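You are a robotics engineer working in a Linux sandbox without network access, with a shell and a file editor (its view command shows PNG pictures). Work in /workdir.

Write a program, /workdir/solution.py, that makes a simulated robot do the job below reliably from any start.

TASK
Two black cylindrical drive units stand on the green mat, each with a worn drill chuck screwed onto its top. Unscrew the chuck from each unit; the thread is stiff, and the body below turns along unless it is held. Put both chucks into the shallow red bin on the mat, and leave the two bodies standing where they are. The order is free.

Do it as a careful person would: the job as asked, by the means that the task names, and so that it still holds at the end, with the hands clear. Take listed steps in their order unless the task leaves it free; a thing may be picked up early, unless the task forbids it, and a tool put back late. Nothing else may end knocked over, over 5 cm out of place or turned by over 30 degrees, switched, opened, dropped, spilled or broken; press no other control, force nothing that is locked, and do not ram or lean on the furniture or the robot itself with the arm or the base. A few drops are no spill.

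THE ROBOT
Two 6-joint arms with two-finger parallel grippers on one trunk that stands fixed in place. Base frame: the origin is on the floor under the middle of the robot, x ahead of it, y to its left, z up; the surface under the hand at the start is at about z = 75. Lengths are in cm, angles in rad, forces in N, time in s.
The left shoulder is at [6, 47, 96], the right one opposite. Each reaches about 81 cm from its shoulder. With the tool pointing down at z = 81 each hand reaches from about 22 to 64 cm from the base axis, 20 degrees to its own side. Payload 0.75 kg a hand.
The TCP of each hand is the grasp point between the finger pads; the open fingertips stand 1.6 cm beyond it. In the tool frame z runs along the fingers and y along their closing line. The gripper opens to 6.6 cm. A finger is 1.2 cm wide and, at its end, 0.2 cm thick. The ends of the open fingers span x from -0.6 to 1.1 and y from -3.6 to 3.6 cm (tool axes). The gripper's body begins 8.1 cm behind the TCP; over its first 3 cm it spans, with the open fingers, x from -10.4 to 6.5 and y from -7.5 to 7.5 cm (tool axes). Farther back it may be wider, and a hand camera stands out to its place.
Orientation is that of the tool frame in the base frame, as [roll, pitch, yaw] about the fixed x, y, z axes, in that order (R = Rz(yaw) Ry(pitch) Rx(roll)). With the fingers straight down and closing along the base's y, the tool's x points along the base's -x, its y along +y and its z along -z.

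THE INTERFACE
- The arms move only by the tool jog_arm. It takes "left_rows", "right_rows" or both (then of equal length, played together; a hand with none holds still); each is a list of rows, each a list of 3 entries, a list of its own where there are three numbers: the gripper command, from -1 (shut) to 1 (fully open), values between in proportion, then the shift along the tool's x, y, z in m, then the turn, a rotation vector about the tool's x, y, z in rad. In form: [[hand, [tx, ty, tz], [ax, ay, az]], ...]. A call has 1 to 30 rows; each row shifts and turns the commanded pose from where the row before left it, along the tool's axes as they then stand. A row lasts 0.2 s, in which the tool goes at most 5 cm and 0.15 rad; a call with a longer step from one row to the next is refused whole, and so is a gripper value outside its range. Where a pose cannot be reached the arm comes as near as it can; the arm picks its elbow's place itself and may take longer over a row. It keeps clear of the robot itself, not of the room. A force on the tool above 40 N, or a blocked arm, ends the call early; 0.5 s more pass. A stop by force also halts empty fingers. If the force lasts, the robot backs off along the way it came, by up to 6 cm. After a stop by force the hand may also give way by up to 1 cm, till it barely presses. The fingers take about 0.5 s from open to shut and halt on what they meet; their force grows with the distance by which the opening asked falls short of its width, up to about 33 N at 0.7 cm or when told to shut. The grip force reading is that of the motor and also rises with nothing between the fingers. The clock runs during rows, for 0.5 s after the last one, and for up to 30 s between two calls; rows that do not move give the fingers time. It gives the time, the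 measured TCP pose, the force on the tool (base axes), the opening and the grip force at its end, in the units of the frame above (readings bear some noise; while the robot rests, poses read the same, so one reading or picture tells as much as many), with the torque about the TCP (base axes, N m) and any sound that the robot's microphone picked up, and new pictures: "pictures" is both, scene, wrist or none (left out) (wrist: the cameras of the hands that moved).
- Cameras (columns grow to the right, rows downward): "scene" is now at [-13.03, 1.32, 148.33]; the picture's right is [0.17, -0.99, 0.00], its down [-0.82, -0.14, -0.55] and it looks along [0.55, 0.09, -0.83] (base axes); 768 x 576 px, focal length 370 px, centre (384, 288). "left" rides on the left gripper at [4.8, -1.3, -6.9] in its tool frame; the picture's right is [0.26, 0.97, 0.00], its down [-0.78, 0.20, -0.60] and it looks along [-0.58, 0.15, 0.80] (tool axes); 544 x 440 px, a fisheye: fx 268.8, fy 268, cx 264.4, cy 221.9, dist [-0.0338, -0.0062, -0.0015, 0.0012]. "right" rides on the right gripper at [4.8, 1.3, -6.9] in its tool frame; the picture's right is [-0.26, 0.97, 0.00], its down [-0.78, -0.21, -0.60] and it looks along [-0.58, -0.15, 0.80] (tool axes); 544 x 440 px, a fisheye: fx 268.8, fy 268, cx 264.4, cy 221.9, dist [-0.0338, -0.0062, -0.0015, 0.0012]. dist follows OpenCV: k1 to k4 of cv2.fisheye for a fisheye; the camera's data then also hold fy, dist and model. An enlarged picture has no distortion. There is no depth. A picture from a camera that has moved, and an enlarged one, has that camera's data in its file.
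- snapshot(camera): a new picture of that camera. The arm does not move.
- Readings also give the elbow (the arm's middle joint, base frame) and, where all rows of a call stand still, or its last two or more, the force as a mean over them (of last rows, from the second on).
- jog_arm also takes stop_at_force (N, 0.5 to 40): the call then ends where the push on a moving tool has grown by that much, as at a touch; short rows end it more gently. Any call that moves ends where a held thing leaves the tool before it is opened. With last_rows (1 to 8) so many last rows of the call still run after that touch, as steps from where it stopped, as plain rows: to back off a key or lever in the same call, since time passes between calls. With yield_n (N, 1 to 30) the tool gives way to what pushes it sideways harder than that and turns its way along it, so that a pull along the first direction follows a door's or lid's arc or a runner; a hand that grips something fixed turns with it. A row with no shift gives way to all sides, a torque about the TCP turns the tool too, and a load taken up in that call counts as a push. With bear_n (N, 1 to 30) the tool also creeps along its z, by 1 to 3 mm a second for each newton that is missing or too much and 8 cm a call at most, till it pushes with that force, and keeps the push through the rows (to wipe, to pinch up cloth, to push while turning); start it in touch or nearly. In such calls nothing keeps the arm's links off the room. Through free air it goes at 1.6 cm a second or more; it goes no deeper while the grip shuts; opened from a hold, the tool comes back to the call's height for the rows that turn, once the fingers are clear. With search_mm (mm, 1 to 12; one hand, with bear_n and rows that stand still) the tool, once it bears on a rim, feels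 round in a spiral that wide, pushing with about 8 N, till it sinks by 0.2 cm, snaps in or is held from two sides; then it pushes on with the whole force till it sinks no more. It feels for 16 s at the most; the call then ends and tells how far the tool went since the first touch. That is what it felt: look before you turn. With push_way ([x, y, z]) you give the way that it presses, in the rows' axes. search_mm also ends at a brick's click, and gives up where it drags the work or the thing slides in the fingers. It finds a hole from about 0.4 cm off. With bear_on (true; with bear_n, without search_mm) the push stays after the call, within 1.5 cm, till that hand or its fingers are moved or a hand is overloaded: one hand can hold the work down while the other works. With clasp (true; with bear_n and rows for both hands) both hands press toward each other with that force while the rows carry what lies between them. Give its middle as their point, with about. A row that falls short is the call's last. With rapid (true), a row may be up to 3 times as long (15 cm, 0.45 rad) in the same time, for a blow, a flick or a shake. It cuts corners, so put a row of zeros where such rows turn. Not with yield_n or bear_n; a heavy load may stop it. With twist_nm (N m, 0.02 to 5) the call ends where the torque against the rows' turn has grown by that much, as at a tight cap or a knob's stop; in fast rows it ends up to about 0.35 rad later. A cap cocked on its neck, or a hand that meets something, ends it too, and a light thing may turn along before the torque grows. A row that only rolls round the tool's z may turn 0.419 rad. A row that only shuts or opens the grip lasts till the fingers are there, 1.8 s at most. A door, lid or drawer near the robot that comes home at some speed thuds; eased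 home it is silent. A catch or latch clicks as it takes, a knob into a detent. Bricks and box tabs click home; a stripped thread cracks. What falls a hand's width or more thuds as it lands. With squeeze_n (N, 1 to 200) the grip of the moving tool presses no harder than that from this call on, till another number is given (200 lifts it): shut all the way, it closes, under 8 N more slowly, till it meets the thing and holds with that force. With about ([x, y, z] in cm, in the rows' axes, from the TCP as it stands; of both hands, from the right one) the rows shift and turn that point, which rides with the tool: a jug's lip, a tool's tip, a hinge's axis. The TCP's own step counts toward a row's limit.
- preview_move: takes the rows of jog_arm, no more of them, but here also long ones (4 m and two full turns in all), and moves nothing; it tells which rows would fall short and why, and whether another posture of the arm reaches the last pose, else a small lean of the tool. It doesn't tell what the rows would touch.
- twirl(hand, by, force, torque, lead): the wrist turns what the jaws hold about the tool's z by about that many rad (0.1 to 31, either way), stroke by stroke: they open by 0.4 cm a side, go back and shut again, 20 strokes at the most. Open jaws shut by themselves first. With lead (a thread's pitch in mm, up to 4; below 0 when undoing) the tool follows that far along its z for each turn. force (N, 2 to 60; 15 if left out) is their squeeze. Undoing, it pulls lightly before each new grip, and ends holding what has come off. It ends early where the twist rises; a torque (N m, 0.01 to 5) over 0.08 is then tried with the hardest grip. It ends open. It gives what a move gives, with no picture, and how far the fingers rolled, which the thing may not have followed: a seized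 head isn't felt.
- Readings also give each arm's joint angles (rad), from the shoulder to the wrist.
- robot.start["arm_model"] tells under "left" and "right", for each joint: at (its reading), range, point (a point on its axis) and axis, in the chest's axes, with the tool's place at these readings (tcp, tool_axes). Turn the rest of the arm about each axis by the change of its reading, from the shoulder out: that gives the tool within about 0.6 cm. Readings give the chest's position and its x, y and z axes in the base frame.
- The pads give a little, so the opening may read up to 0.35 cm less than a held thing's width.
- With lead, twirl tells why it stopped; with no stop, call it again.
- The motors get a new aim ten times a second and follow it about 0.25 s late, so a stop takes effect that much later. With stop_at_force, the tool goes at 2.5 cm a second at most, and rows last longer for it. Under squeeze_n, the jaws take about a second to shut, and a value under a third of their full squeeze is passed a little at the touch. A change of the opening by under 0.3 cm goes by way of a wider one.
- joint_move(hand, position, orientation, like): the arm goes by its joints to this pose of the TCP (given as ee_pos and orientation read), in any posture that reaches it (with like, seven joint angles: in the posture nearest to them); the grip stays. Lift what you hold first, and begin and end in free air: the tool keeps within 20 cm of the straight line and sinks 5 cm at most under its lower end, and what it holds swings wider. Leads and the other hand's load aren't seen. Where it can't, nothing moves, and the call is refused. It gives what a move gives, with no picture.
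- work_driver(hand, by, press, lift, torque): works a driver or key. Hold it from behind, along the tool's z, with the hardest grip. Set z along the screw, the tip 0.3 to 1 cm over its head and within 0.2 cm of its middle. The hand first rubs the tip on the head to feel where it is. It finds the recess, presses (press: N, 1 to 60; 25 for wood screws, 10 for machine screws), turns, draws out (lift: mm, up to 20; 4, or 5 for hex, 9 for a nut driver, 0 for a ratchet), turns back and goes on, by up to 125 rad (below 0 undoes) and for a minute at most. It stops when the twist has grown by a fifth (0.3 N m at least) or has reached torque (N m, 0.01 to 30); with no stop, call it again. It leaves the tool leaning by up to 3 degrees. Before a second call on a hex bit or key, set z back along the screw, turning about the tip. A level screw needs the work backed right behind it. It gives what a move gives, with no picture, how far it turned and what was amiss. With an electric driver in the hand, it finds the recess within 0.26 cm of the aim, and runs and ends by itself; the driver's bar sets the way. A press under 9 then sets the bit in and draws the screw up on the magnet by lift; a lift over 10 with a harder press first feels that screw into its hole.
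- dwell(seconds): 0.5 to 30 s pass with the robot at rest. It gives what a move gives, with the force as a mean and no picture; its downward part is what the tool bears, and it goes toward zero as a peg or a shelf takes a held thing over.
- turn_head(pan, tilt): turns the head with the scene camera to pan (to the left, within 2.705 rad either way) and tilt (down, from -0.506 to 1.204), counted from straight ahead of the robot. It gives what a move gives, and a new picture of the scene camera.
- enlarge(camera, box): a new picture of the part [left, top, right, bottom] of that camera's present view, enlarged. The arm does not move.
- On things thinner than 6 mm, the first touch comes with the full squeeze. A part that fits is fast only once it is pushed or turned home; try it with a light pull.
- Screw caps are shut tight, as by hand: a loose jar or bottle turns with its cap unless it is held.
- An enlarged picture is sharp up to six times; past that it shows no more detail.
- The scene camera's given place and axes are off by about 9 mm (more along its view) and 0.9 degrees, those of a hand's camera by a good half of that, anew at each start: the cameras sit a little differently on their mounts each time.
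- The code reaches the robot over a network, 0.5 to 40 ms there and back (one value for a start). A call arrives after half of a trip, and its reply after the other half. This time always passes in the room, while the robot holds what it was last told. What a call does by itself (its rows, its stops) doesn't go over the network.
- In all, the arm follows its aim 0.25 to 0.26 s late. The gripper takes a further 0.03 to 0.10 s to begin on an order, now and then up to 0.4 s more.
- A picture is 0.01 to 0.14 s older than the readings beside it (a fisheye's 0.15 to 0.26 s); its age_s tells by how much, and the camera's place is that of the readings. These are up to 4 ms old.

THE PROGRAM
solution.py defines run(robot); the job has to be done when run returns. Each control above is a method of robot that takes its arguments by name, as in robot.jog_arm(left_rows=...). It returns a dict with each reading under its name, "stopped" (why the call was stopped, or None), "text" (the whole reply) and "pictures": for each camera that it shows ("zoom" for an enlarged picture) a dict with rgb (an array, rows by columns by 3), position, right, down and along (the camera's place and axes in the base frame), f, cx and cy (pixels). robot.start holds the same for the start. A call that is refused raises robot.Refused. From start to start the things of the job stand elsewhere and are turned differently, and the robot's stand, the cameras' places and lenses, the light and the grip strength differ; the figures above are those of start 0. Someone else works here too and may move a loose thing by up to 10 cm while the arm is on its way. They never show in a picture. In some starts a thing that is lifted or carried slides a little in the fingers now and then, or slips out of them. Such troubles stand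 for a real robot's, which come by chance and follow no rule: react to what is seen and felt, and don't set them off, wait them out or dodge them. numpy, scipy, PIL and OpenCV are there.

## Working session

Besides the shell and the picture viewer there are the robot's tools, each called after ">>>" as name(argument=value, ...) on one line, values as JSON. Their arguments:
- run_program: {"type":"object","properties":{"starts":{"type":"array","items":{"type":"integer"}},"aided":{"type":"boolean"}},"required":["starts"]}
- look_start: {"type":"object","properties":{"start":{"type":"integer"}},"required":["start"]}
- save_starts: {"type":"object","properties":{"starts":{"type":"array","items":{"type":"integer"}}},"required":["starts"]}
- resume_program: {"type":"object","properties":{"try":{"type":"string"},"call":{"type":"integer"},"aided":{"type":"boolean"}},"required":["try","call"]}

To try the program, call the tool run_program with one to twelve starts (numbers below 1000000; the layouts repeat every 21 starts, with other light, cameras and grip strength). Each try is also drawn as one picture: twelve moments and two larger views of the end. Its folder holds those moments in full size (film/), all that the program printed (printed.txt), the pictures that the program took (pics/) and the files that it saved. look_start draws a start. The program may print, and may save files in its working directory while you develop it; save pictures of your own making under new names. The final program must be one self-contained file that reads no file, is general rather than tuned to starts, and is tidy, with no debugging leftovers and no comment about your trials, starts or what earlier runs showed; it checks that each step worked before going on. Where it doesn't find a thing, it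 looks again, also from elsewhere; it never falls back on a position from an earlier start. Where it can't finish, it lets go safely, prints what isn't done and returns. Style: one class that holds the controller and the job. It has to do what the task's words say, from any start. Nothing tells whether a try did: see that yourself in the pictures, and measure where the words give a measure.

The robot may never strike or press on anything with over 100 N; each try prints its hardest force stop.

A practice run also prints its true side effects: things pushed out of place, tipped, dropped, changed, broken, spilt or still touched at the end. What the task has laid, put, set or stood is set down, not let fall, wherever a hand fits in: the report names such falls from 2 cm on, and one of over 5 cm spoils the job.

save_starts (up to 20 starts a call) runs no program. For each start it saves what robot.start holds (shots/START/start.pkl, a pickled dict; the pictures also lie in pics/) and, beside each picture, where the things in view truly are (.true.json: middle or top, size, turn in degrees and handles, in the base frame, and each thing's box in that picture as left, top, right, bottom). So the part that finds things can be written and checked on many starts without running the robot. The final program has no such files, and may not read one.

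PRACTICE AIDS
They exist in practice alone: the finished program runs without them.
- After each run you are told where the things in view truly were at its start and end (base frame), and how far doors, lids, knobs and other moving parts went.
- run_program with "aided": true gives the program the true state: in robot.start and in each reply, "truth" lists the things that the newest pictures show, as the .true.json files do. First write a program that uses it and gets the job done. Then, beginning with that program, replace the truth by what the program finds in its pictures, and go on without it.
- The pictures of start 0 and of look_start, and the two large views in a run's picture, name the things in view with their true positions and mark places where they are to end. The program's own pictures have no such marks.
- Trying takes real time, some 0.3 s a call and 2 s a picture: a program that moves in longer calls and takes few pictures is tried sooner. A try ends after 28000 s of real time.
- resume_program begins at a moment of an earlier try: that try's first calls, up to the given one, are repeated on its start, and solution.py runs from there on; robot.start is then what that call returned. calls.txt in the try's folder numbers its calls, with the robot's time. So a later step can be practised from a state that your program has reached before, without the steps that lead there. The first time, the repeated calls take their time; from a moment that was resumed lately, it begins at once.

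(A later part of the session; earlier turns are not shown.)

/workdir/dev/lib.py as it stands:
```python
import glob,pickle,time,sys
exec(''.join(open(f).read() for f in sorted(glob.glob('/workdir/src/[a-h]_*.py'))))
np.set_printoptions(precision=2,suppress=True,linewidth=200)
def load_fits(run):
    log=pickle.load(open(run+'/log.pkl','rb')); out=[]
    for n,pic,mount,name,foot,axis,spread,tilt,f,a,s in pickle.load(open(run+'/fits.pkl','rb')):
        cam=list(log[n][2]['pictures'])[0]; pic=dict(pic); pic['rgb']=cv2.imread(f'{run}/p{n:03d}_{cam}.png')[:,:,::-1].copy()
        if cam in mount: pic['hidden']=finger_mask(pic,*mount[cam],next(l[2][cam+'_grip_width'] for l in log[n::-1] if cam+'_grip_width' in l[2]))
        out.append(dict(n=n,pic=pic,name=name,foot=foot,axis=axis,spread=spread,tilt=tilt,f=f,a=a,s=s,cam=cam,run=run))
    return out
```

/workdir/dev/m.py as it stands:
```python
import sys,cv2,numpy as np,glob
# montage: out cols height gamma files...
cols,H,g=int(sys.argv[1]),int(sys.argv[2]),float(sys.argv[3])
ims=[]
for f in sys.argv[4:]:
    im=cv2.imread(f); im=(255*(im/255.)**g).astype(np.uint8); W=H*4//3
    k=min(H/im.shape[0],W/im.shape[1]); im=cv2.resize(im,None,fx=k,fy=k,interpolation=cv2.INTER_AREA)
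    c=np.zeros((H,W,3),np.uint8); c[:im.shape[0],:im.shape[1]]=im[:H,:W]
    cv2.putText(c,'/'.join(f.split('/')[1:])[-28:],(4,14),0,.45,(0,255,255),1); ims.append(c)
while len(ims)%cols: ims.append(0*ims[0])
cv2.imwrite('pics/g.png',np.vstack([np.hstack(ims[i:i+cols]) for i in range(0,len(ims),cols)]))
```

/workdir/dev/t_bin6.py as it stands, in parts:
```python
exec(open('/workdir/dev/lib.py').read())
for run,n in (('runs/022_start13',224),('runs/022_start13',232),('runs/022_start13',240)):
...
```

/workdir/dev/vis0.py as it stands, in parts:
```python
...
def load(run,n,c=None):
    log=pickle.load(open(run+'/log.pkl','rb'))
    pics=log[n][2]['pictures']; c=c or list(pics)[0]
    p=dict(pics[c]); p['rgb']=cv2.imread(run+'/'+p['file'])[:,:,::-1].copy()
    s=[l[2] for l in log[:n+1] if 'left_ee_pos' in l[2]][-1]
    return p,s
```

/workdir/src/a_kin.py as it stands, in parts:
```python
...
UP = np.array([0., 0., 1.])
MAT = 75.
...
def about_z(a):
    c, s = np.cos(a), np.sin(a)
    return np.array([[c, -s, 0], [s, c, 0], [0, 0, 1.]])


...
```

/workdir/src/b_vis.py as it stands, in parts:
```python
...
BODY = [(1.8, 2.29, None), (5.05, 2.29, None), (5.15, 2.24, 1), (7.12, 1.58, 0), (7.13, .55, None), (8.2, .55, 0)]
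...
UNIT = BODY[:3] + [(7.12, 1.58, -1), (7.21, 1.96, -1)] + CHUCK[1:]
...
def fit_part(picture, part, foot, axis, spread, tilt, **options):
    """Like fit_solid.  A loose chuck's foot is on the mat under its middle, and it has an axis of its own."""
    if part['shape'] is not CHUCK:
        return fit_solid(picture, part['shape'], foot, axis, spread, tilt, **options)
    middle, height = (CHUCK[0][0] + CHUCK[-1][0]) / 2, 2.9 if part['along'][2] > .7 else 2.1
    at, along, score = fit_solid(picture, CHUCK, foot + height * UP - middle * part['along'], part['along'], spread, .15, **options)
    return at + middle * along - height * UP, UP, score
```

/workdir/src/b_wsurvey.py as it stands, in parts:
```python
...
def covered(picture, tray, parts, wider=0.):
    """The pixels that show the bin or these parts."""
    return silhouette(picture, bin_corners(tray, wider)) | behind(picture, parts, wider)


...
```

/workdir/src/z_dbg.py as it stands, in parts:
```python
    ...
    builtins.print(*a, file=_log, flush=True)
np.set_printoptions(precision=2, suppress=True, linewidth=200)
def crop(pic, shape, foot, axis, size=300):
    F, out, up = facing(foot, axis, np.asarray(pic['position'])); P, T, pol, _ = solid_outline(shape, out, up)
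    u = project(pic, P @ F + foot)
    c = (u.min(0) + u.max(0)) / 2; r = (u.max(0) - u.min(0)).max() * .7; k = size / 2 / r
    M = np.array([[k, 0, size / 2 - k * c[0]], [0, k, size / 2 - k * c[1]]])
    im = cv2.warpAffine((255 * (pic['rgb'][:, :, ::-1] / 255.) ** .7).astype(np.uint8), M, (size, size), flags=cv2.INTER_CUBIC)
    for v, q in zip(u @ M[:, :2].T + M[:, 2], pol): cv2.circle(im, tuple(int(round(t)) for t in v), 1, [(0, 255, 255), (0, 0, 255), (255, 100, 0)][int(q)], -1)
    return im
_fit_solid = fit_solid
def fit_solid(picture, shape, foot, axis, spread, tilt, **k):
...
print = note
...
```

```bash
cd /workdir; for s in 21 29 34; do echo == $s; grep -E "SURVEY|SLIDE|UNSCREW|DELIVER|FETCH|TROUBLE|DROPPED|REACH.*pitch (40|55|70|85)| C foot" runs/024_start$s/log.txt | awk '/ C foot/{n=$2; sc=$NF; if(!(n in b)||sc>b[n]){b[n]=sc; l[n]=$0}; if(last!=n&&last!="")print l[last]; last=n; next} {if(last!=""){print l[last]; last=""} print}' | sed -E "s/array//g" | cut -c1-150 | head -48; done
```

```text
== 21
SURVEY 6 bin [39.27  7.52] 49 contents 0 0 ('U', ([59.22, -5.37]), ([59.22, -5.37])) ('U', ([59.41,  3.76]), ([59.41,  3.76]))
SLIDE 6 [59.22 -5.37] [47.5 -7.5]
SURVEY 32 bin [39.26  7.65] 49 contents 0 0 ('U', ([47.24, -6.91]), ([59.22, -5.37])) ('U', ([59.43,  3.77]), ([59.41,  3.76]))
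UNSCREW 32
DELIVER 142
DROPPED 147 [47.44 -2.12 89.58] d[59.9, 4.7, 78.6] -162/0 k[59.9, 4.7, 85.5] -162/0 p[38.9, 9.3, 77.3] -130/0 d[47.6, -6.0, 78.6] -159/0 k[52.6, 3.8, 
TROUBLE 148 the chuck has slipped out of the hand
   fit 166 C foot [50.37 -7.67 76.97] moved [ 0.61  0.42 -0.  ] tilt [-3.1 57.2] score 0.28
SURVEY 166 bin [38.52  8.63] 49 contents 0 0 ('B', ([47.  , -6.92]), ([59.22, -5.37])) ('U', ([59.43,  3.77]), ([59.41,  3.76]))
FETCH 166 [49.81  2.42 75.  ] [-0.  1.  0.]
REACH 166 left heading -70 pitch 70
   fit 169 C foot [55.29 -7.04 76.98] moved [ 2.46 -0.08 -0.92] tilt [-12.9  55.7] score 0.31
TROUBLE 169 the part is out of the left hand's reach
   fit 179 C foot [50.35 -7.67 76.99] moved [ 0.61  0.42 -0.  ] tilt [-3.1 57.2] score 0.28
SURVEY 179 bin [38.52  8.64] 49 contents 0 0 ('B', ([47.  , -6.91]), ([59.22, -5.37])) ('U', ([59.43,  3.77]), ([59.41,  3.76]))
FETCH 179 [49.81  2.42 75.  ] [-0.  1.  0.]
REACH 179 left heading -60 pitch 70
   fit 182 C foot [55.38 -7.1  76.95] moved [ 0.03 -0.07 -0.07] tilt [-13.3  55.6] score 0.29
   fit 185 C foot [55.   -6.67 76.59] moved [-0.37  0.44 -0.1 ] tilt [-13.3  55.7] score 0.40
   fit 187 C foot [55.28 -6.26 76.97] moved [0.18 0.38 0.41] tilt [-13.9  55.6] score 0.29
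DELIVER 192
TROUBLE 192 there is no way into the bin
TROUBLE 193 a pose is out of reach
SURVEY 200 bin [38.59  8.59] 50 contents 0 0 ('B', ([47.  , -6.91]), ([59.22, -5.37])) ('U', ([59.5 ,  3.64]), ([59.41,  3.76]))
DELIVER 200
SURVEY 220 bin [38.49  8.64] 50 contents 148 1 ('B', ([47.01, -6.91]), ([59.22, -5.37])) ('U', ([59.5 ,  3.64]), ([59.41,  3.76]))
SLIDE 220 [47.01 -6.91] [ 40. -15.]
SURVEY 244 bin [38.44  8.6 ] 50 contents 148 1 ('B', ([ 39.62, -14.51]), ([59.22, -5.37])) ('U', ([59.5 ,  3.64]), ([59.41,  3.76]))
SLIDE 244 [59.5   3.64] [55.  0.]
SURVEY 270 bin [38.52  8.59] 50 contents 148 1 ('B', ([ 39.62, -14.52]), ([59.22, -5.37])) ('U', ([55.06, -0.13]), ([59.41,  3.76]))
UNSCREW 270
TROUBLE 273 the part is out of the right hand's reach
SURVEY 280 bin [38.54  8.6 ] 50 contents 148 1 ('B', ([ 39.62, -14.52]), ([59.22, -5.37])) ('U', ([55.06, -0.13]), ([59.41,  3.76]))
UNSCREW 280
DELIVER 436
DROPPED 441 [46.03  2.8  89.56] d[55.5, 0.1, 78.6] -157/0 k[50.6, 3.3, 78.1] -136/0 p[38.9, 9.3, 77.3] -130/0 d[40.4, -13.7, 78.6] -158/0 k[41.6, 11.7
TROUBLE 442 the chuck has slipped out of the hand
   fit 460 C foot [49.54  2.8  67.8 ] moved [ 1.93  0.2  -0.  ] tilt [-0.1 -1.1] score 0.45
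SURVEY 460 bin [38.52  8.58] 50 contents 149 1 ('B', ([ 39.62, -14.52]), ([59.22, -5.37])) ('B', ([54.88, -0.76]), ([59.41,  3.76]))
FETCH 460 [49.53  2.6  75.  ] [0. 0. 1.]
REACH 460 left heading -40 pitch 70
   fit 463 C foot [51.11  2.45 67.05] moved [ 0.83  0.06 -1.  ] tilt [-2.   4.3] score 0.53
   fit 467 C foot [50.47  3.23 67.46] moved [-0.18  0.2   0.44] tilt [0.5 1. ] score 0.58
   fit 469 C foot [50.1   3.15 67.39] moved [-0.17 -0.14 -0.07] tilt [1.7 0.6] score 0.54
DELIVER 475
SURVEY 493 bin [38.52  8.63] 49 contents 239 2 ('B', ([ 39.62, -14.52]), ([59.22, -5.37])) ('B', ([54.89, -0.76]), ([59.41,  3.76]))
SLIDE 493 [54.89 -0.76] [59.41  3.76]
SURVEY 519 bin [38.51  8.61] 50 contents 239 2 ('B', ([ 39.62, -14.52]), ([59.22, -5.37])) ('B', ([59.95,  3.82]), ([59.41,  3.76]))
== 29
SURVEY 6 bin [37.77 12.53] 107 contents 0 0 ('U', ([54.65, 12.59]), ([54.65, 12.59])) ('U', ([67.15, 20.15]), ([67.15, 20.15]))
SLIDE 6 [54.65 12.59] [55.  3.]
SURVEY 30 bin [37.75 12.59] 107 contents 0 0 ('U', ([54.92,  2.9 ]), ([54.65, 12.59])) ('U', ([67.15, 20.15]), ([67.15, 20.15]))
UNSCREW 30
DELIVER 151
DROPPED 156 [43.35  4.09 89.82] d[65.9, 19.5, 78.6] 93/0 k[65.9, 19.5, 85.5] 93/0 p[36.5, 11.7, 77.3] 107/0 d[54.2, 1.9, 78.6] -74/1 k[33.3, 13.5, 77.
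TROUBLE 157 the chuck has slipped out of the hand
SURVEY 172 bin [37.21 12.54] 107 contents 115 1 ('B', ([55.01,  2.4 ]), ([54.65, 12.59])) ('U', ([67.16, 20.15]), ([67.15, 20.15]))
SLIDE 172 [55.01  2.4 ] [49. 27.]
TROUBLE 177 the left hand has lost sight of its part
SURVEY 186 bin [37.21 12.54] 107 contents 115 1 ('B', ([47.95, -3.66]), ([54.65, 12.59])) ('U', ([67.16, 20.15]), ([67.15, 20.15]))
SLIDE 186 [47.95 -3.66] [40. -9.]
SURVEY 210 bin [37.23 12.49] 106 contents 116 1 ('B', ([40.14, -8.99]), ([54.65, 12.59])) ('U', ([67.16, 20.15]), ([67.15, 20.15]))
SLIDE 210 [67.16 20.15] [56.5  0. ]
SURVEY 239 bin [37.26 12.5 ] 106 contents 115 1 ('B', ([40.13, -8.99]), ([54.65, 12.59])) ('U', ([56.42, -0.3 ]), ([67.15, 20.15]))
UNSCREW 239
DELIVER 369
DROPPED 374 [45.3   1.55 90.15] d[55.7, -1.2, 78.6] 97/0 k[45.9, -3.6, 77.1] -165/90 p[36.5, 11.7, 77.3] 107/0 d[39.6, -9.5, 78.6] -74/0 k[33.3, 13.5,
TROUBLE 375 the chuck has slipped out of the hand
   fit 393 C foot [42.31  7.   75.86] moved [ 0.37 -0.49 -0.  ] tilt [  9.4 -56.1] score 0.19
   fit 395 C foot [25.51 50.99 72.03] moved [-2.94  0.53 -0.  ] tilt [49.6 -0.3] score 0.15
   fit 396 C foot [40.91 22.42 76.95] moved [ 1.66 -2.58  0.  ] tilt [-54.7 -17. ] score 0.19
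   fit 399 C foot [ 39.26 -11.5   79.25] moved [ 0.59 -0.74  0.  ] tilt [25.7 49.7] score 0.16
   fit 401 C foot [40.31 22.34 76.62] moved [ 1.48 -2.69  0.  ] tilt [-54.6 -17.2] score 0.18
   fit 402 C foot [20.95  5.92 73.08] moved [ 3.42 -0.33  0.  ] tilt [52.6  0.9] score 0.15
   fit 405 C foot [41.98  6.24 75.36] moved [ 1.18 -0.91  0.  ] tilt [ 15.9 -54.2] score 0.18
SURVEY 408 bin [37.2  12.42] 107 contents 115 1 ('B', ([40.13, -8.99]), ([54.65, 12.59])) ('B', ([56.5 , -0.71]), ([67.15, 20.15]))
SLIDE 408 [56.5  -0.71] [67.15 20.15]
   fit 443 C foot [44.39 -3.31 67.91] moved [1.18 0.55 0.  ] tilt [2.2 8.3] score 0.18
   fit 444 C foot [54.01 18.01 78.16] moved [2.38 0.49 0.  ] tilt [56.5  7.3] score 0.22
   fit 449 C foot [42.34  7.29 75.92] moved [ 0.3  -0.67 -0.  ] tilt [  6.6 -56.5] score 0.17
   fit 450 C foot [64.29 19.69 67.85] moved [1.65 0.63 0.  ] tilt [-5.9 -1.5] score 0.23
   fit 452 C foot [40.5  22.41 76.59] moved [ 1.68 -2.63  0.  ] tilt [-54.6 -17.2] score 0.19
   fit 455 C foot [44.86 -3.75 67.91] moved [1.   0.19 0.  ] tilt [0.8 8.7] score 0.20
   fit 456 C foot [64.56 20.05 67.89] moved [2.24 0.86 0.  ] tilt [-4.1 -6.7] score 0.19
SURVEY 458 bin [37.19 12.52] 106 contents 116 1 ('B', ([40.14, -8.99]), ([54.65, 12.59])) ('B', ([68.79, 20.25]), ([67.15, 20.15]))
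SLIDE 458 [68.79 20.25] [67.15 20.15]
   fit 484 C foot [41.54  6.44 74.97] moved [ 0.81 -0.61  0.  ] tilt [ 16.3 -53.6] score 0.19
   fit 485 C foot [52.72 17.87 78.67] moved [1.82 0.72 0.  ] tilt [56.1  7.1] score 0.23
   fit 490 C foot [44.11 -3.46 67.95] moved [1.06 0.27 0.  ] tilt [0.8 9.8] score 0.20
   fit 491 C foot [62.32 18.5  67.82] moved [1.61 0.36 0.  ] tilt [-1.8  3.8] score 0.23
   fit 493 C foot [39.51 22.02 77.14] moved [ 0.64 -2.94 -0.  ] tilt [-54.8 -16.8] score 0.18
   fit 496 C foot [41.86  6.14 75.2 ] moved [ 0.78 -0.94  0.  ] tilt [ 16.6 -53.8] score 0.17
   fit 497 C foot [61.63 20.41 68.  ] moved [1.62 0.56 0.  ] tilt [  4.5 -10.5] score 0.18
SURVEY 499 bin [37.13 12.34] 106 contents 117 1 ('B', ([40.13, -9.  ]), ([54.65, 12.59])) ('B', ([67.67, 20.08]), ([67.15, 20.15]))
SLIDE 499 [40.13 -9.  ] [54.65 12.59]
   fit 530 C foot [62.15 -2.3  79.46] moved [2.   0.68 0.  ] tilt [-5.4 55.4] score 0.20
   fit 531 C foot [64.63 19.71 67.95] moved [2.54 0.43 0.  ] tilt [-9.6 -2.7] score 0.19
== 34
SURVEY 6 bin [ 36.76 -15.59] 115 contents 0 0 ('U', ([55.2 , -6.29]), ([55.2 , -6.29])) ('U', ([ 57.08, -28.44]), ([ 57.08, -28.44]))
UNSCREW 6
DELIVER 237
DROPPED 242 [45.81 -5.82 89.14] d[56.8, -4.9, 78.6] -111/0 k[47.8, -8.0, 78.1] 6/0 p[37.9, -15.0, 77.3] -64/0 d[58.7, -27.7, 78.6] 80/0 k[58.7, -27.7,
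TROUBLE 243 the chuck has slipped out of the hand
   fit 261 C foot [45.83 -8.81 67.8 ] moved [ 1.38 -0.72 -0.  ] tilt [2.  0.5] score 0.41
SURVEY 261 bin [ 36.81 -15.46] 115 contents 0 0 ('B', ([55.4 , -5.73]), ([55.2 , -6.29])) ('U', ([ 57.08, -28.44]), ([ 57.08, -28.44]))
FETCH 261 [46.18 -8.72 75.  ] [0. 0. 1.]
REACH 261 right heading 20 pitch 85
   fit 264 C foot [49.9  -6.4  68.23] moved [ 2.88 -0.15  0.68] tilt [-7.7 -1.3] score 0.42
   fit 267 C foot [48.73 -7.91 67.15] moved [-0.05 -1.13 -0.98] tilt [-1.4  0.9] score 0.55
   fit 269 C foot [48.43 -8.01 67.14] moved [-0.42 -0.02 -0.02] tilt [-2.   1.3] score 0.60
DELIVER 272
SURVEY 291 bin [ 36.68 -15.58] 115 contents 86 1 ('B', ([55.4 , -5.73]), ([55.2 , -6.29])) ('U', ([ 57.08, -28.44]), ([ 57.08, -28.44]))
SLIDE 291 [ 57.08 -28.44] [44.5  4.5]
SURVEY 322 bin [ 36.78 -15.53] 115 contents 86 1 ('B', ([55.4 , -5.73]), ([55.2 , -6.29])) ('U', ([44.83,  2.73]), ([ 57.08, -28.44]))
UNSCREW 322
DELIVER 436
DROPPED 441 [39.41 -1.86 89.61] d[56.9, -4.9, 78.6] -112/0 k[40.7, -19.1, 78.5] -35/0 p[37.9, -15.0, 77.3] -64/0 d[46.1, 3.5, 78.6] 80/0 k[44.3, -0.9,
TROUBLE 442 the chuck has slipped out of the hand
   fit 460 C foot [32.65  0.28 77.66] moved [ 3.38 -0.72 -0.  ] tilt [ 56.3 -10.2] score 0.35
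SURVEY 460 bin [ 36.78 -15.54] 115 contents 86 1 ('B', ([55.4 , -5.73]), ([55.2 , -6.29])) ('B', ([44.87,  2.77]), ([ 57.08, -28.44]))
FETCH 460 [42.58 -1.52 75.  ] [ 1. -0.  0.]
REACH 460 right heading 30 pitch 70
   fit 463 C foot [34.38  2.37 77.26] moved [2.43 0.48 0.26] tilt [56.7 -8.5] score 0.17
TROUBLE 463 the right hand does not find its part
   fit 473 C foot [32.65  0.27 77.66] moved [ 3.38 -0.72 -0.  ] tilt [ 56.3 -10.2] score 0.35
SURVEY 473 bin [ 36.74 -15.56] 115 contents 86 1 ('B', ([55.4 , -5.73]), ([55.2 , -6.29])) ('B', ([44.88,  2.77]), ([ 57.08, -28.44]))
FETCH 473 [42.58 -1.52 75.  ] [ 1. -0.  0.]
REACH 473 right heading 30 pitch 70
   fit 476 C foot [30.23 -4.   77.26] moved [-2.71  0.18  0.72] tilt [51.  25.9] score 0.14
TROUBLE 476 the right hand does not find its part
   fit 486 C foot [32.65  0.28 77.66] moved [ 3.38 -0.72 -0.  ] tilt [ 56.3 -10.2] score 0.35
SURVEY 486 bin [ 36.75 -15.57] 115 contents 86 1 ('B', ([55.4 , -5.73]), ([55.2 , -6.29])) ('B', ([44.88,  2.77]), ([ 57.08, -28.44]))
FETCH 486 [42.58 -1.52 75.  ] [ 1. -0.  0.]
REACH 486 right heading 20 pitch 70
   fit 489 C foot [36.45  4.78 74.7 ] moved [ 4.53  5.45 -1.53] tilt [56.8  6. ] score 0.17
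TROUBLE 489 the right hand does not find its part
   fit 499 C foot [32.65  0.27 77.66] moved [ 3.38 -0.72 -0.  ] tilt [ 56.3 -10.2] score 0.35
SURVEY 499 bin [ 36.8  -15.59] 115 contents 86 1 ('B', ([55.4 , -5.73]), ([55.2 , -6.29])) ('B', ([44.88,  2.77]), ([ 57.08, -28.44]))
FETCH 499 [42.58 -1.52 75.  ] [ 1. -0.  0.]
REACH 499 right heading 30 pitch 70
   fit 502 C foot [30.36 -4.   77.18] moved [-2.67  0.33  0.77] tilt [50.5 26.8] score 0.15
TROUBLE 502 the right hand does not find its part
   fit 512 C foot [32.65  0.28 77.66] moved [ 3.38 -0.72 -0.  ] tilt [ 56.3 -10.2] score 0.35
SURVEY 512 bin [ 36.78 -15.54] 115 contents 86 1 ('B', ([55.4 , -5.73]), ([55.2 , -6.29])) ('B', ([44.88,  2.77]), ([ 57.08, -28.44]))
FETCH 512 [42.58 -1.52 75.  ] [ 1. -0.  0.]
REACH 512 right heading 20 pitch 70
```

```bash
cd /workdir; r=runs/024_start29; q=runs/024_start34; python3 dev/m.py 4 300 .8 $r/p392_zoom.png $r/p393_zoom.png $r/p394_zoom.png $r/p530_zoom.png $q/p460_zoom.png $q/fit460Cb.jpg $q/p463_right.png $q/fit463C.jpg $r/p442_zoom.png $r/p443_zoom.png $r/p444_zoom.png $q/p476_right.png
```

```text
(no output)
```

View /workdir/pics/g.png

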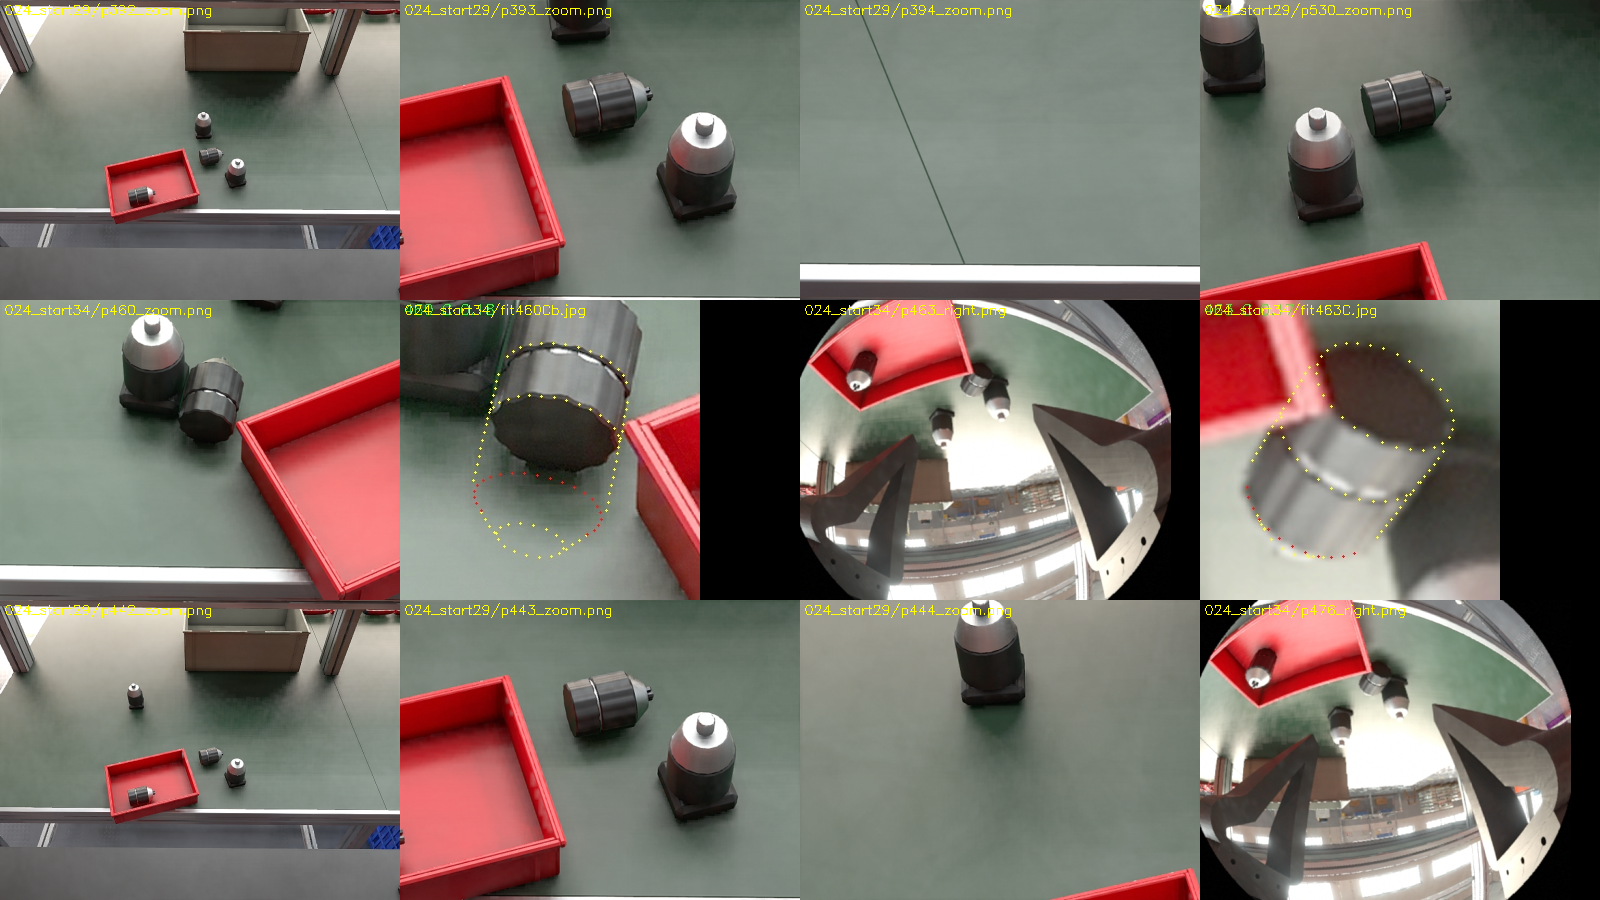

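```bash
cd /workdir; r=runs/024_start38; sed -n '1,26p' $r/log.txt | cut -c1-200; echo ...; grep -n -B14 -A8 REFUSED $r/log.txt | cut -c1-200; grep -B12 "pose is out" runs/022_start7/log.txt | cut -c1-200 | head -16
```

```text
   fit 5 U foot [54.76 -1.08 75.  ] moved [-0.01 -0.06 -0.  ] tilt [-0.  0.] score 0.36
   fit 6 U foot [59.   25.36 75.  ] moved [ 0.01 -0.03 -0.  ] tilt [-0.  0.] score 0.36
   truth 6 d [61.0, 27.8, 78.6] 25/0 k [61.0, 27.8, 85.5] 25/0 p [38.2, 24.6, 77.3] 122/0 d [56.9, 0.9, 78.6] 4/0 k [56.9, 0.9, 85.5] 4/0
SURVEY 6 bin [36.57 22.87] 122 contents 0 0 ('U', array([54.76, -1.08]), array([54.76, -1.08])) ('U', array([59.  , 25.36]), array([59.  , 25.36]))
UNSCREW 6
REACH 6 right heading 85 pitch 24
  glide 8 r t34 p [ 52.9 -14.7  95.4] miss [ 0.18  0.33 -0.61] qmiss [  3  15  -2   8 -14 -12] tau [-0.5 -0.1  0.2] q [ 0.56  1.23  0.6   1.1  -1.27] w 6.61
   fit 9 U foot [56.7  1.  74.2] moved [ 1.63  2.29 -0.81] tilt [-2.4  1.6] score 0.50
   fit 9 U foot [ 52.46 -25.44  74.2 ] moved [0. 0. 0.] tilt [-2.4  1.6] score 0.00
  glide 10 r t39 p [55.4 -6.4 84. ] miss [-0.19  0.35  0.05] qmiss [ 6  0 -5 -7 -1  7] tau [-0.4 -0.7  0.2] q [ 0.93  1.22  1.44  0.89 -2.03] w 6.61
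   fit 11 U foot [56.73  1.62 74.53] moved [-0.13  0.46  0.33] tilt [-3.6  0.4] score 0.41
  glide 12 r t42 p [55.6 -2.1 80.6] miss [-0.39  0.25 -0.44] qmiss [ 4  8 -3 -6  2 12] tau [-1.1  0.4 -1.7] q [ 1.09  1.04  1.48  0.84 -2.01] w 6.61
  glide 13 r t44 p [55.5 -2.2 80.5] miss [-0.43  0.16 -0.57] qmiss [  4   6   8   7   2 -13] tau [ 0.4 -1.5  0.7] q [ 1.08  1.06  1.49  0.84 -2.04] w 6.61
  glide 14 r t45 p [56.1 -2.4 80.8] miss [ 0.11 -0.11 -0.27] qmiss [-3  6 -6 -7 -1 12] tau [ 0.  -0.6  0.8] q [ 1.08  1.04  1.48  0.84 -2.01] w 6.61
   fit 15 U foot [56.78  1.69 74.79] moved [0.06 0.1  0.26] tilt [-3.6  0.6] score 0.28
TROUBLE 15 a pose is out of reach
   truth 16 d [61.0, 27.8, 78.6] 25/0 k [61.0, 27.8, 85.5] 25/0 p [38.2, 24.6, 77.3] 122/0 d [56.9, 0.9, 78.6] 4/0 k [56.9, 0.9, 85.5] 4/0
A step failed: a pose is out of reach
  glide 17 r t49 p [ 52.6 -14.4  95.5] miss [-0.32  0.29  0.11] qmiss [  8  -5   4   0  -1 -10] tau [-0.3 -0.4  1.6] q [ 0.56  1.23  0.6   1.1  -1.28] w 6.61
  glide 18 r t54 p [ 30.9 -34.2 117.8] miss [-0.57  0.09  0.79] qmiss [  6 -24  -4  -3   2   9] tau [0.5 1.2 0.6] q [-0.72  2.05  0.6   1.1  -1.27] w 6.61
   fit 22 U foot [54.77 -1.08 75.  ] moved [ 0.  0. -0.] tilt [-0.  0.] score 0.36
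   fit 23 U foot [59.01 25.36 75.  ] moved [ 0. -0. -0.] tilt [-0.  0.] score 0.35
   truth 23 d [61.0, 27.8, 78.6] 25/0 k [61.0, 27.8, 85.5] 25/0 p [38.2, 24.6, 77.3] 122/0 d [56.9, 0.9, 78.6] 4/0 k [56.9, 0.9, 85.5] 4/0
SURVEY 23 bin [36.57 22.85] 122 contents 0 0 ('U', array([54.77, -1.08]), array([54.76, -1.08])) ('U', array([59.01, 25.36]), array([59.  , 25.36]))
UNSCREW 23
REACH 23 right heading 75 pitch 24
...
285-  glide 256 r t526 p [42.7 -6.4 95.6] miss [ 0.27  0.29 -0.3 ] qmiss [  0  13  -8   9 -11  -6] tau [-0.1 -0.8  1.5] q [ 0.35  1.56  0.43  0.71 -0.74] w 6.58
286-   fit 257 U foot [47.21  4.8  74.15] moved [-0.32 -1.26 -0.8 ] tilt [-2.3  2.9] score 0.50
287-   fit 257 U foot [37.63  9.1  73.62] moved [ 0.19 -0.11 -0.53] tilt [-1.4  3.1] score 0.05
288-  glide 258 r t530 p [44.1 -2.3 83.7] miss [ 0.07 -0.03 -0.28] qmiss [-1  6 -3  1 -1 -2] tau [-0.5  0.4 -0.6] q [ 0.67  1.79  2.28  0.56 -2.64] w 6.58
289-   fit 259 U foot [46.82  5.78 74.86] moved [-0.57  0.71  0.71] tilt [-3.8  0.8] score 0.43
290-  glide 260 r t533 p [44.7  2.4 81.4] miss [-0.29  0.28  0.07] qmiss [ 8 -3  0 -2 -6  4] tau [-0.7  0.2  1.8] q [ 0.82  1.61  2.38  0.55 -2.7 ] w 6.58
291-   fit 261 U foot [46.92  5.7  75.05] moved [ 0.1  -0.06  0.19] tilt [-3.7  1. ] score 0.34
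292-  glide 262 r t536 p [46.4  6.1 79.4] miss [-0.29  0.23  0.14] qmiss [  3  -3   0 -20  -1  16] tau [-0.3  0.3 -1.3] q [ 0.96  1.39  2.29  0.48 -2.59] w 6.58
293-  glide 263 r t537 p [46.8  6.  79.6] miss [0.13 0.13 0.29] qmiss [  1   1   0  34  10 -28] tau [ 0.  -0.2  1.2] q [ 0.96  1.39  2.35  0.49 -2.63] w 6.58
294-  glide 264 r t539 p [46.6  5.8 79. ] miss [-0.09 -0.12 -0.34] qmiss [ -1   1   0 -28 -11  23] tau [ 0.3 -0.2 -0.8] q [ 0.96  1.39  2.28  0.47 -2.58] w 6.58
295-  glide 265 r t540 p [46.7  5.9 79.4] miss [0.06 0.05 0.13] qmiss [ -1   1   1  24   8 -19] tau [-0.4  0.8  2.1] q [ 0.96  1.39  2.34  0.48 -2.62] w 6.58
296-  offset [1.87 2.59 0.06] [1.87 2.59 0.06]
297-  closed right 4.21
298-REACH 266 left heading -105 pitch 18
299:REFUSED 266 it found no way there; nothing moved
300-A step failed: it found no way there; nothing moved
301-  glide 267 r t543 p [46.7  5.9 79.4] miss [-0.05  0.09  0.05] qmiss [0 0 0 0 0 0] tau [ 0.9 -0.3 -0.9] q [ 0.96  1.39  2.34  0.48 -2.62] w 4.21
302-  glide 269 r t547 p [42.5 -6.5 95.7] miss [-0.2  -0.03  0.04] qmiss [ 3 -7  8 -4 -2  1] tau [-0.5  0.6 -2. ] q [ 0.35  1.57  0.42  0.71 -0.73] w 6.59
303-  glide 270 r t553 p [ 36.6 -38.5 121.8] miss [-0.57  0.04  0.63] qmiss [ -2 -19  -1   9   5  -7] tau [-0.1  0.3 -0.4] q [-0.72  2.05  0.43  0.71 -0.74] w 6.59
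304-   fit 274 U foot [45.05  3.1  74.99] moved [-0. -0. -0.] tilt [-0.  0.] score 0.32
305-   fit 275 U foot [50.79 -1.31 74.99] moved [-3.9   0.01 -0.  ] tilt [-0.  0.] score 0.03
306-   fit 275 B foot [54.69 -1.32 74.99] moved [ 0.  0. -0.] tilt [0. 0.] score 0.37
307-   truth 275 d [46.9, 4.9, 78.6] 26/0 k [46.9, 4.9, 85.5] 26/0 p [43.5, 29.5, 77.2] 111/0 d [56.9, 0.7, 78.6] 4/0 k [46.7, 25.3, 78.4] 100/0
   fit 6 B foot [40.91 19.75 75.  ] moved [-0.08  0.01  0.  ] tilt [-0.  0.] score 0.22
   truth 6 d [41.0, 17.3, 78.6] 152/0 k [41.0, 17.3, 85.5] 152/0 p [40.8, -4.8, 77.2] -143/0 d [57.8, -1.1, 78.6] -40/0 k [57.8, -1.1, 85.5] -40/0
SURVEY 6 bin [41.12 -2.78] 39 contents 0 ('U', array([58.2 ,  1.48]), array([58.2 ,  1.48])) ('U', array([40.95, 19.7 ]), array([40.95, 19.7 ]))
UNSCREW 6
REACH 6 left heading -75 pitch 24
  glide 8 l t32 p [47.3 14.6 95.8] miss [ 0.2  -0.35 -0.22] qmiss [ -6  10  -8   1 -11  -5] tau [0.6 0.2 1.2] q [ 0.34  1.58 -0.58  0.85  1.1 ] w 6.58
   fit 9 U foot [57.97 -1.44 75.57] moved [ 0.15 -2.5   0.54] tilt [3.  3.3] score 0.49
   fit 9 U foot [ 75.09 -20.24  77.6 ] moved [-0.15 -0.68  2.04] tilt [2.8 2.5] score 0.00
  glide 10 l t37 p [56.3  6.8 84.8] miss [-0.03 -0.08  0.06] qmiss [-3 -1  1 -4 -2  7] tau [-0.7  0.  -0.4] q [ 0.89  1.33 -1.66  0.81  2.05] w 6.58
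   fit 11 U foot [59.3  -1.08 76.5 ] moved [1.25 0.51 0.93] tilt [2.4 4.5] score 0.32
  glide 12 l t40 p [58.7  3.4 82.4] miss [ 0.16  0.16 -0.28] qmiss [  3   4  -3   9  -3 -10] tau [1.  0.8 1.6] q [ 1.06  1.07 -1.61  0.78  1.94] w 6.58
   fit 13 U foot [59.27 -1.26 76.63] moved [ 0.06 -0.03  0.12] tilt [3.1 5.6] score 0.32
TROUBLE 13 a pose is out of reach
   truth 14 d [41.0, 17.3, 78.6] 152/0 k [41.0, 17.3, 85.5] 152/0 p [40.8, -4.8, 77.2] -143/0 d [57.8, -1.1, 78.6] -40/0 k [57.8, -1.1, 85.5] -40/0
A step failed: a pose is out of reach
```

```bash
cd /workdir; cat > dev/t_chuck.py <<'E'
exec(open('/workdir/dev/lib.py').read())
import pickle
items=[]
for run in sorted(glob.glob('runs/024_start*'))+['runs/022_start6','runs/022_start14']:
    log=pickle.load(open(run+'/log.pkl','rb')); fits=pickle.load(open(run+'/fits.pkl','rb')); seen=set(); done=set()
    txt=[l for l in open(run+'/log.txt') if l.startswith('SURVEY')]
    import re
    for f in fits:
        n=f[0]
        if f[3]!='C' or n in done or 'dist' in f[1]: continue
        done.add(n); foot=f[4]+10.105*f[5]; foot[2]=MAT
        l=next(l for l in txt if int(l.split()[1])>=n); v=[float(x) for x in re.findall(r'-?\d+\.?\d*',l.split('contents')[0])]
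        tray=dict(at=np.r_[v[1:3],MAT],yaw=np.radians(v[3]))
        parts=[dict(shape=UNIT if m[0]=='U' else BODY,foot=np.array([float(m[1]),float(m[2]),MAT])) for m in re.findall(r"\('(.)', array\(\[\s*(\S+)\s*,\s*(\S+)\s*\]\)",l)]
        T=next(l[2]['truth'] for l in log[n::-1] if l[2].get('truth') and 'scene' in l[2]['pictures'])
        true=any('chuck' in t['name'] and np.hypot(*(np.array(t['centre'][:2])-foot[:2]))<5 and t['centre'][2]<80 for t in T)
        key=tuple(np.round(foot[:2]/3))
        if key in seen: continue
        seen.add(key); pic=dict(f[1]); pic['rgb']=cv2.imread(f'{run}/p{n:03d}_zoom.png')[:,:,::-1].copy(); pic['hidden']=covered(pic,tray,parts)
        items.append((run,n,true,foot,pic))
pickle.dump(items,open('/tmp/chucks.pkl','wb')); print(len(items),sum(i[2] for i in items))
E
python3 dev/t_chuck.py; cat > dev/t_chuck2.py <<'E'
exec(open('/workdir/dev/lib.py').read())
exec(open('/workdir/src/z_dbg.py').read().split('_fit_solid =')[0].split('np.set_printoptions')[1].split('\n',1)[1])
items=pickle.load(open('/tmp/chucks.pkl','rb')); k=int(sys.argv[1]); out=[]
exec(open('/tmp/var.py').read())
for run,n,true,foot,near in items[k::2]:
    t=time.time()
    guesses = [dict(shape=CHUCK, along=along) for along in (UP, *(about_z(a)[0] for a in np.arange(16) * np.pi / 8))]
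    fits = [(*fit_part(near, guess, foot, UP, (1.2, 1.2, .01), 0, tries=1500, seeds=16), guess) for guess in guesses]
    at,_,s,g=max(fits,key=lambda f:f[2]); mid=10.105; h=2.9 if g['along'][2]>.7 else 2.1
    f,a,_=fit_solid(near,CHUCK,at+h*UP-mid*g['along'],g['along'],(.3,.3,.01),.15,tries=300,seeds=4)
    im=crop(near,CHUCK,f,a,200); cv2.putText(im,'%s %d %s %.2f'%(run[-2:],n,'T' if true else 'F',s),(3,14),0,.5,(0,255,0),1); out.append((true,s,im))
pickle.dump(out,open(f'/tmp/c{k}.pkl','wb'))
E
cat > dev/t_chuck3.sh <<'E'
(python3 dev/t_chuck2.py 0 & python3 dev/t_chuck2.py 1; wait); python3 - <<'F'
import pickle,numpy as np,cv2
o=sorted(sum((pickle.load(open(f'/tmp/c{k}.pkl','rb')) for k in (0,1)),[]),key=lambda l:(-l[0],-l[1]))
print([round(float(l[1]),2) for l in o if l[0]],[round(float(l[1]),2) for l in o if not l[0]])
ims=[l[2] for l in o][:24]
while len(ims)%8: ims.append(0*ims[0])
cv2.imwrite('pics/g.png',np.vstack([np.hstack(ims[i:i+8]) for i in range(0,len(ims),8)]))
F
E
cat > /tmp/var.py <<'E'
CHUCK = [(7.21, 1.96, 0), (7.4, 2.07, None), (9.19, 2.08, 0), (11.75, 2.08, None), (11.83, 1.97, 0), (13., 1.03, 0)]
_so=solid_outline
def solid_outline(*a):
    r=_so(*a); return (*r[:3],r[3][:0])
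E
time sh dev/t_chuck3.sh
```

```text
50 8
[0.4, 0.39, 0.31, 0.28, 0.28, 0.25, 0.23, 0.23] [0.4, 0.32, 0.3, 0.29, 0.25, 0.25, 0.24, 0.23, 0.23, 0.23, 0.22, 0.21, 0.21, 0.2, 0.2, 0.2, 0.19, 0.18, 0.18, 0.17, 0.16, 0.16, 0.16, 0.16, 0.14, 0.14, 0.14, 0.14, 0.14, 0.13, 0.1, 0.09, 0.09, 0.09, 0.02, 0.02, 0.01, 0.01, 0.01, 0.0, 0.0, 0.0]
real	6m15.993s
user	11m21.413s
sys	0m53.331s
```

View /workdir/pics/g.png

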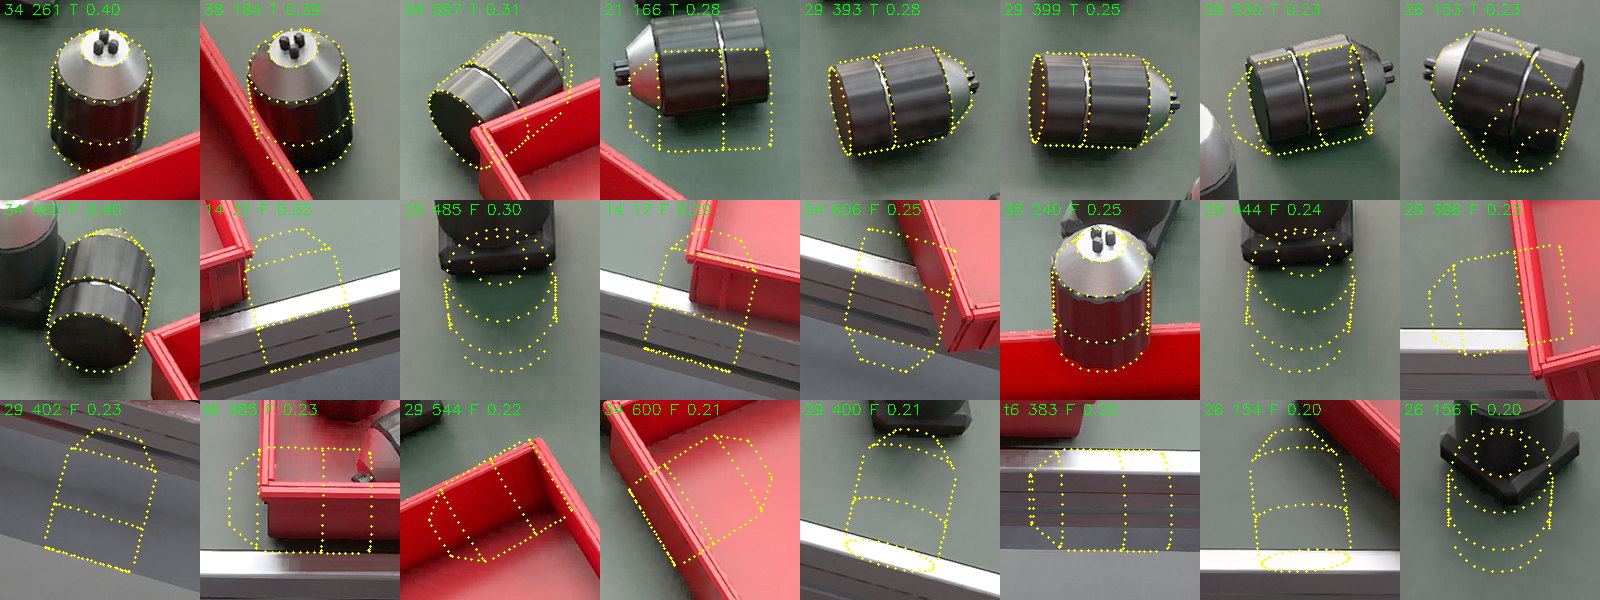

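```bash
cd /workdir; cat > dev/t_chuck4.py <<'E'
exec(open('/workdir/dev/lib.py').read())
items=pickle.load(open('/tmp/chucks.pkl','rb'))
want=[i for i in items if i[2] or (i[0][-2:],i[1]) in (('34',460),('35',240),('29',485),('26',156))]
ims=[]
for run,n,true,foot,near in want:
    rgb=cv2.GaussianBlur(near['rgb'].astype(np.float32),(0,0),2)+10
    g=np.log(rgb[...,1]/rgb[...,0]); m=np.median(g[~near['hidden']]); l=np.log(rgb.mean(2))
    a=cv2.resize(near['rgb'][:,:,::-1],(264,198),interpolation=cv2.INTER_AREA)
    b=cv2.resize(cv2.applyColorMap(np.clip(128+g*600,0,255).astype(np.uint8),cv2.COLORMAP_JET),(264,198),interpolation=cv2.INTER_AREA)
    cv2.putText(b,'%.2f'%m,(3,14),0,.5,(255,255,255),1); ims.append(np.hstack([a,b]))
while len(ims)%3: ims.append(0*ims[0])
cv2.imwrite('pics/g.png',np.vstack([np.hstack(ims[i:i+3]) for i in range(0,len(ims),3)]))
E
python3 dev/t_chuck4.py
```

```text
(no output)
```

View /workdir/pics/g.png

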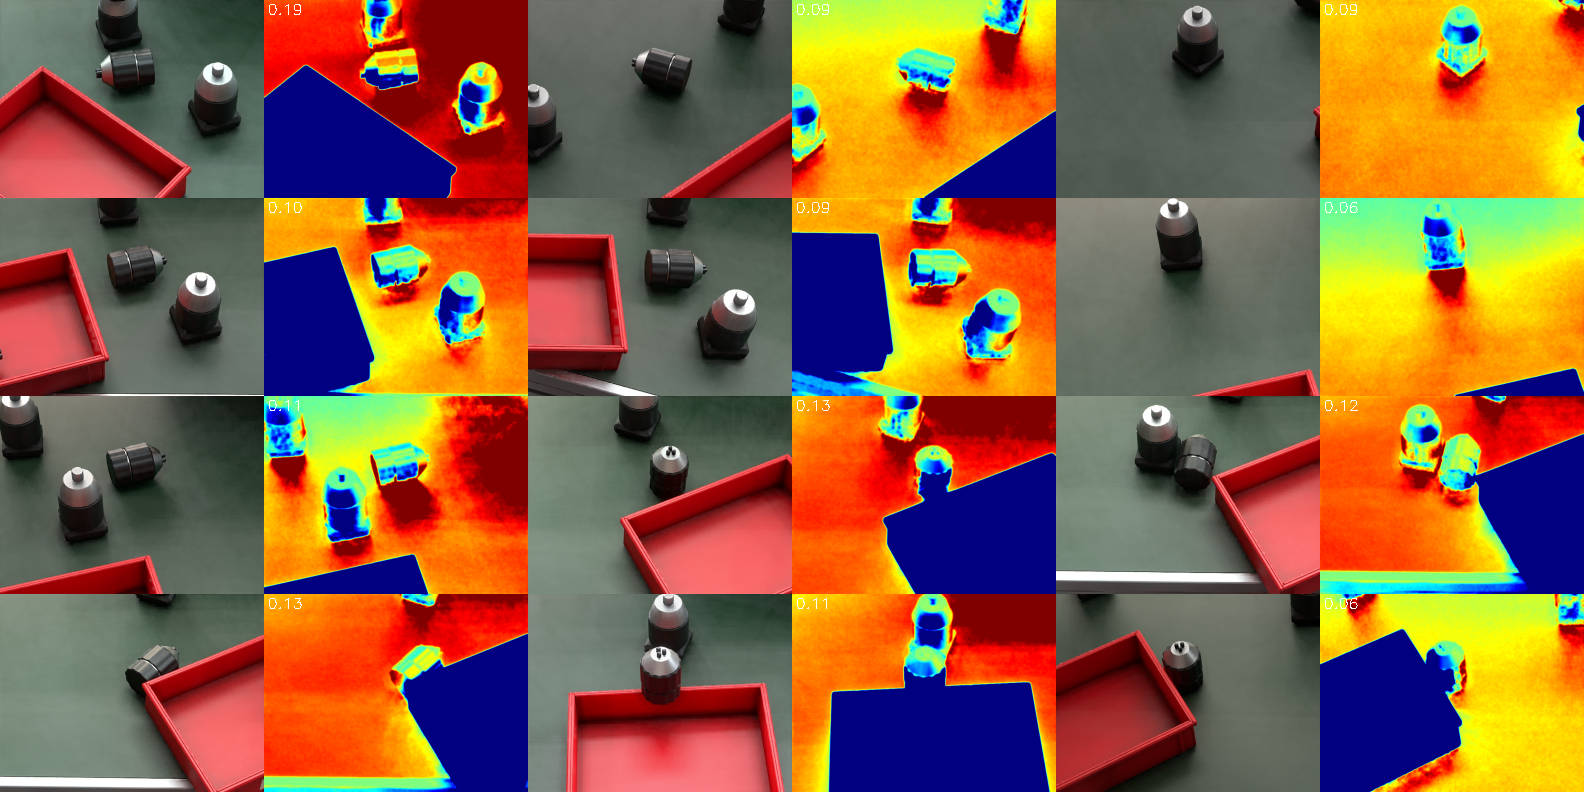

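```bash
cd /workdir; cat > /tmp/var.py <<'E'
CHUCK = [(7.21, 1.96, 0), (7.4, 2.07, None), (9.19, 2.08, 0), (11.75, 2.08, None), (11.83, 1.97, 0), (13., 1.03, 0)]
def greyness(picture, size):
    r, g, _ = cv2.GaussianBlur(picture['rgb'].astype(np.float32) + 10, (0, 0), 1.5).transpose(2, 0, 1)
    green = (128 + 400 * np.log(g / r)).clip(0, 255).astype(np.uint8)
    around = cv2.medianBlur(np.where(picture['hidden'], np.uint8(np.median(green[~picture['hidden']])), green), size)
    return ((around - 6. - green) / 16).clip(0, 1)
for it in items:
    p=it[4]; p['rgb']=(p['rgb']*.4+150*(1-greyness(p,201))[...,None]).astype(np.uint8)
items=[i for i in items if i[2] or (i[0][-2:],i[1]) in (('34',460),('35',240),('29',485),('26',156),('14',21),('14',17),('34',606),('29',396),('29',402),('t6',385),('29',544),('34',600),('29',400),('t6',383),('26',154),('29',444))]
print(items[0][4]['rgb'].shape)
E
time sh dev/t_chuck3.sh
```

```text
(576, 768, 3)
(576, 768, 3)
[0.46, 0.43, 0.42, 0.29, 0.27, 0.25, 0.23, 0.21] [0.46, 0.3, 0.3, 0.27, 0.21, 0.19, 0.19, 0.14, 0.14, 0.13, 0.13, 0.12, 0.08, 0.07, 0.02, -0.0]
real	3m9.802s
user	5m47.953s
sys	0m22.360s
```

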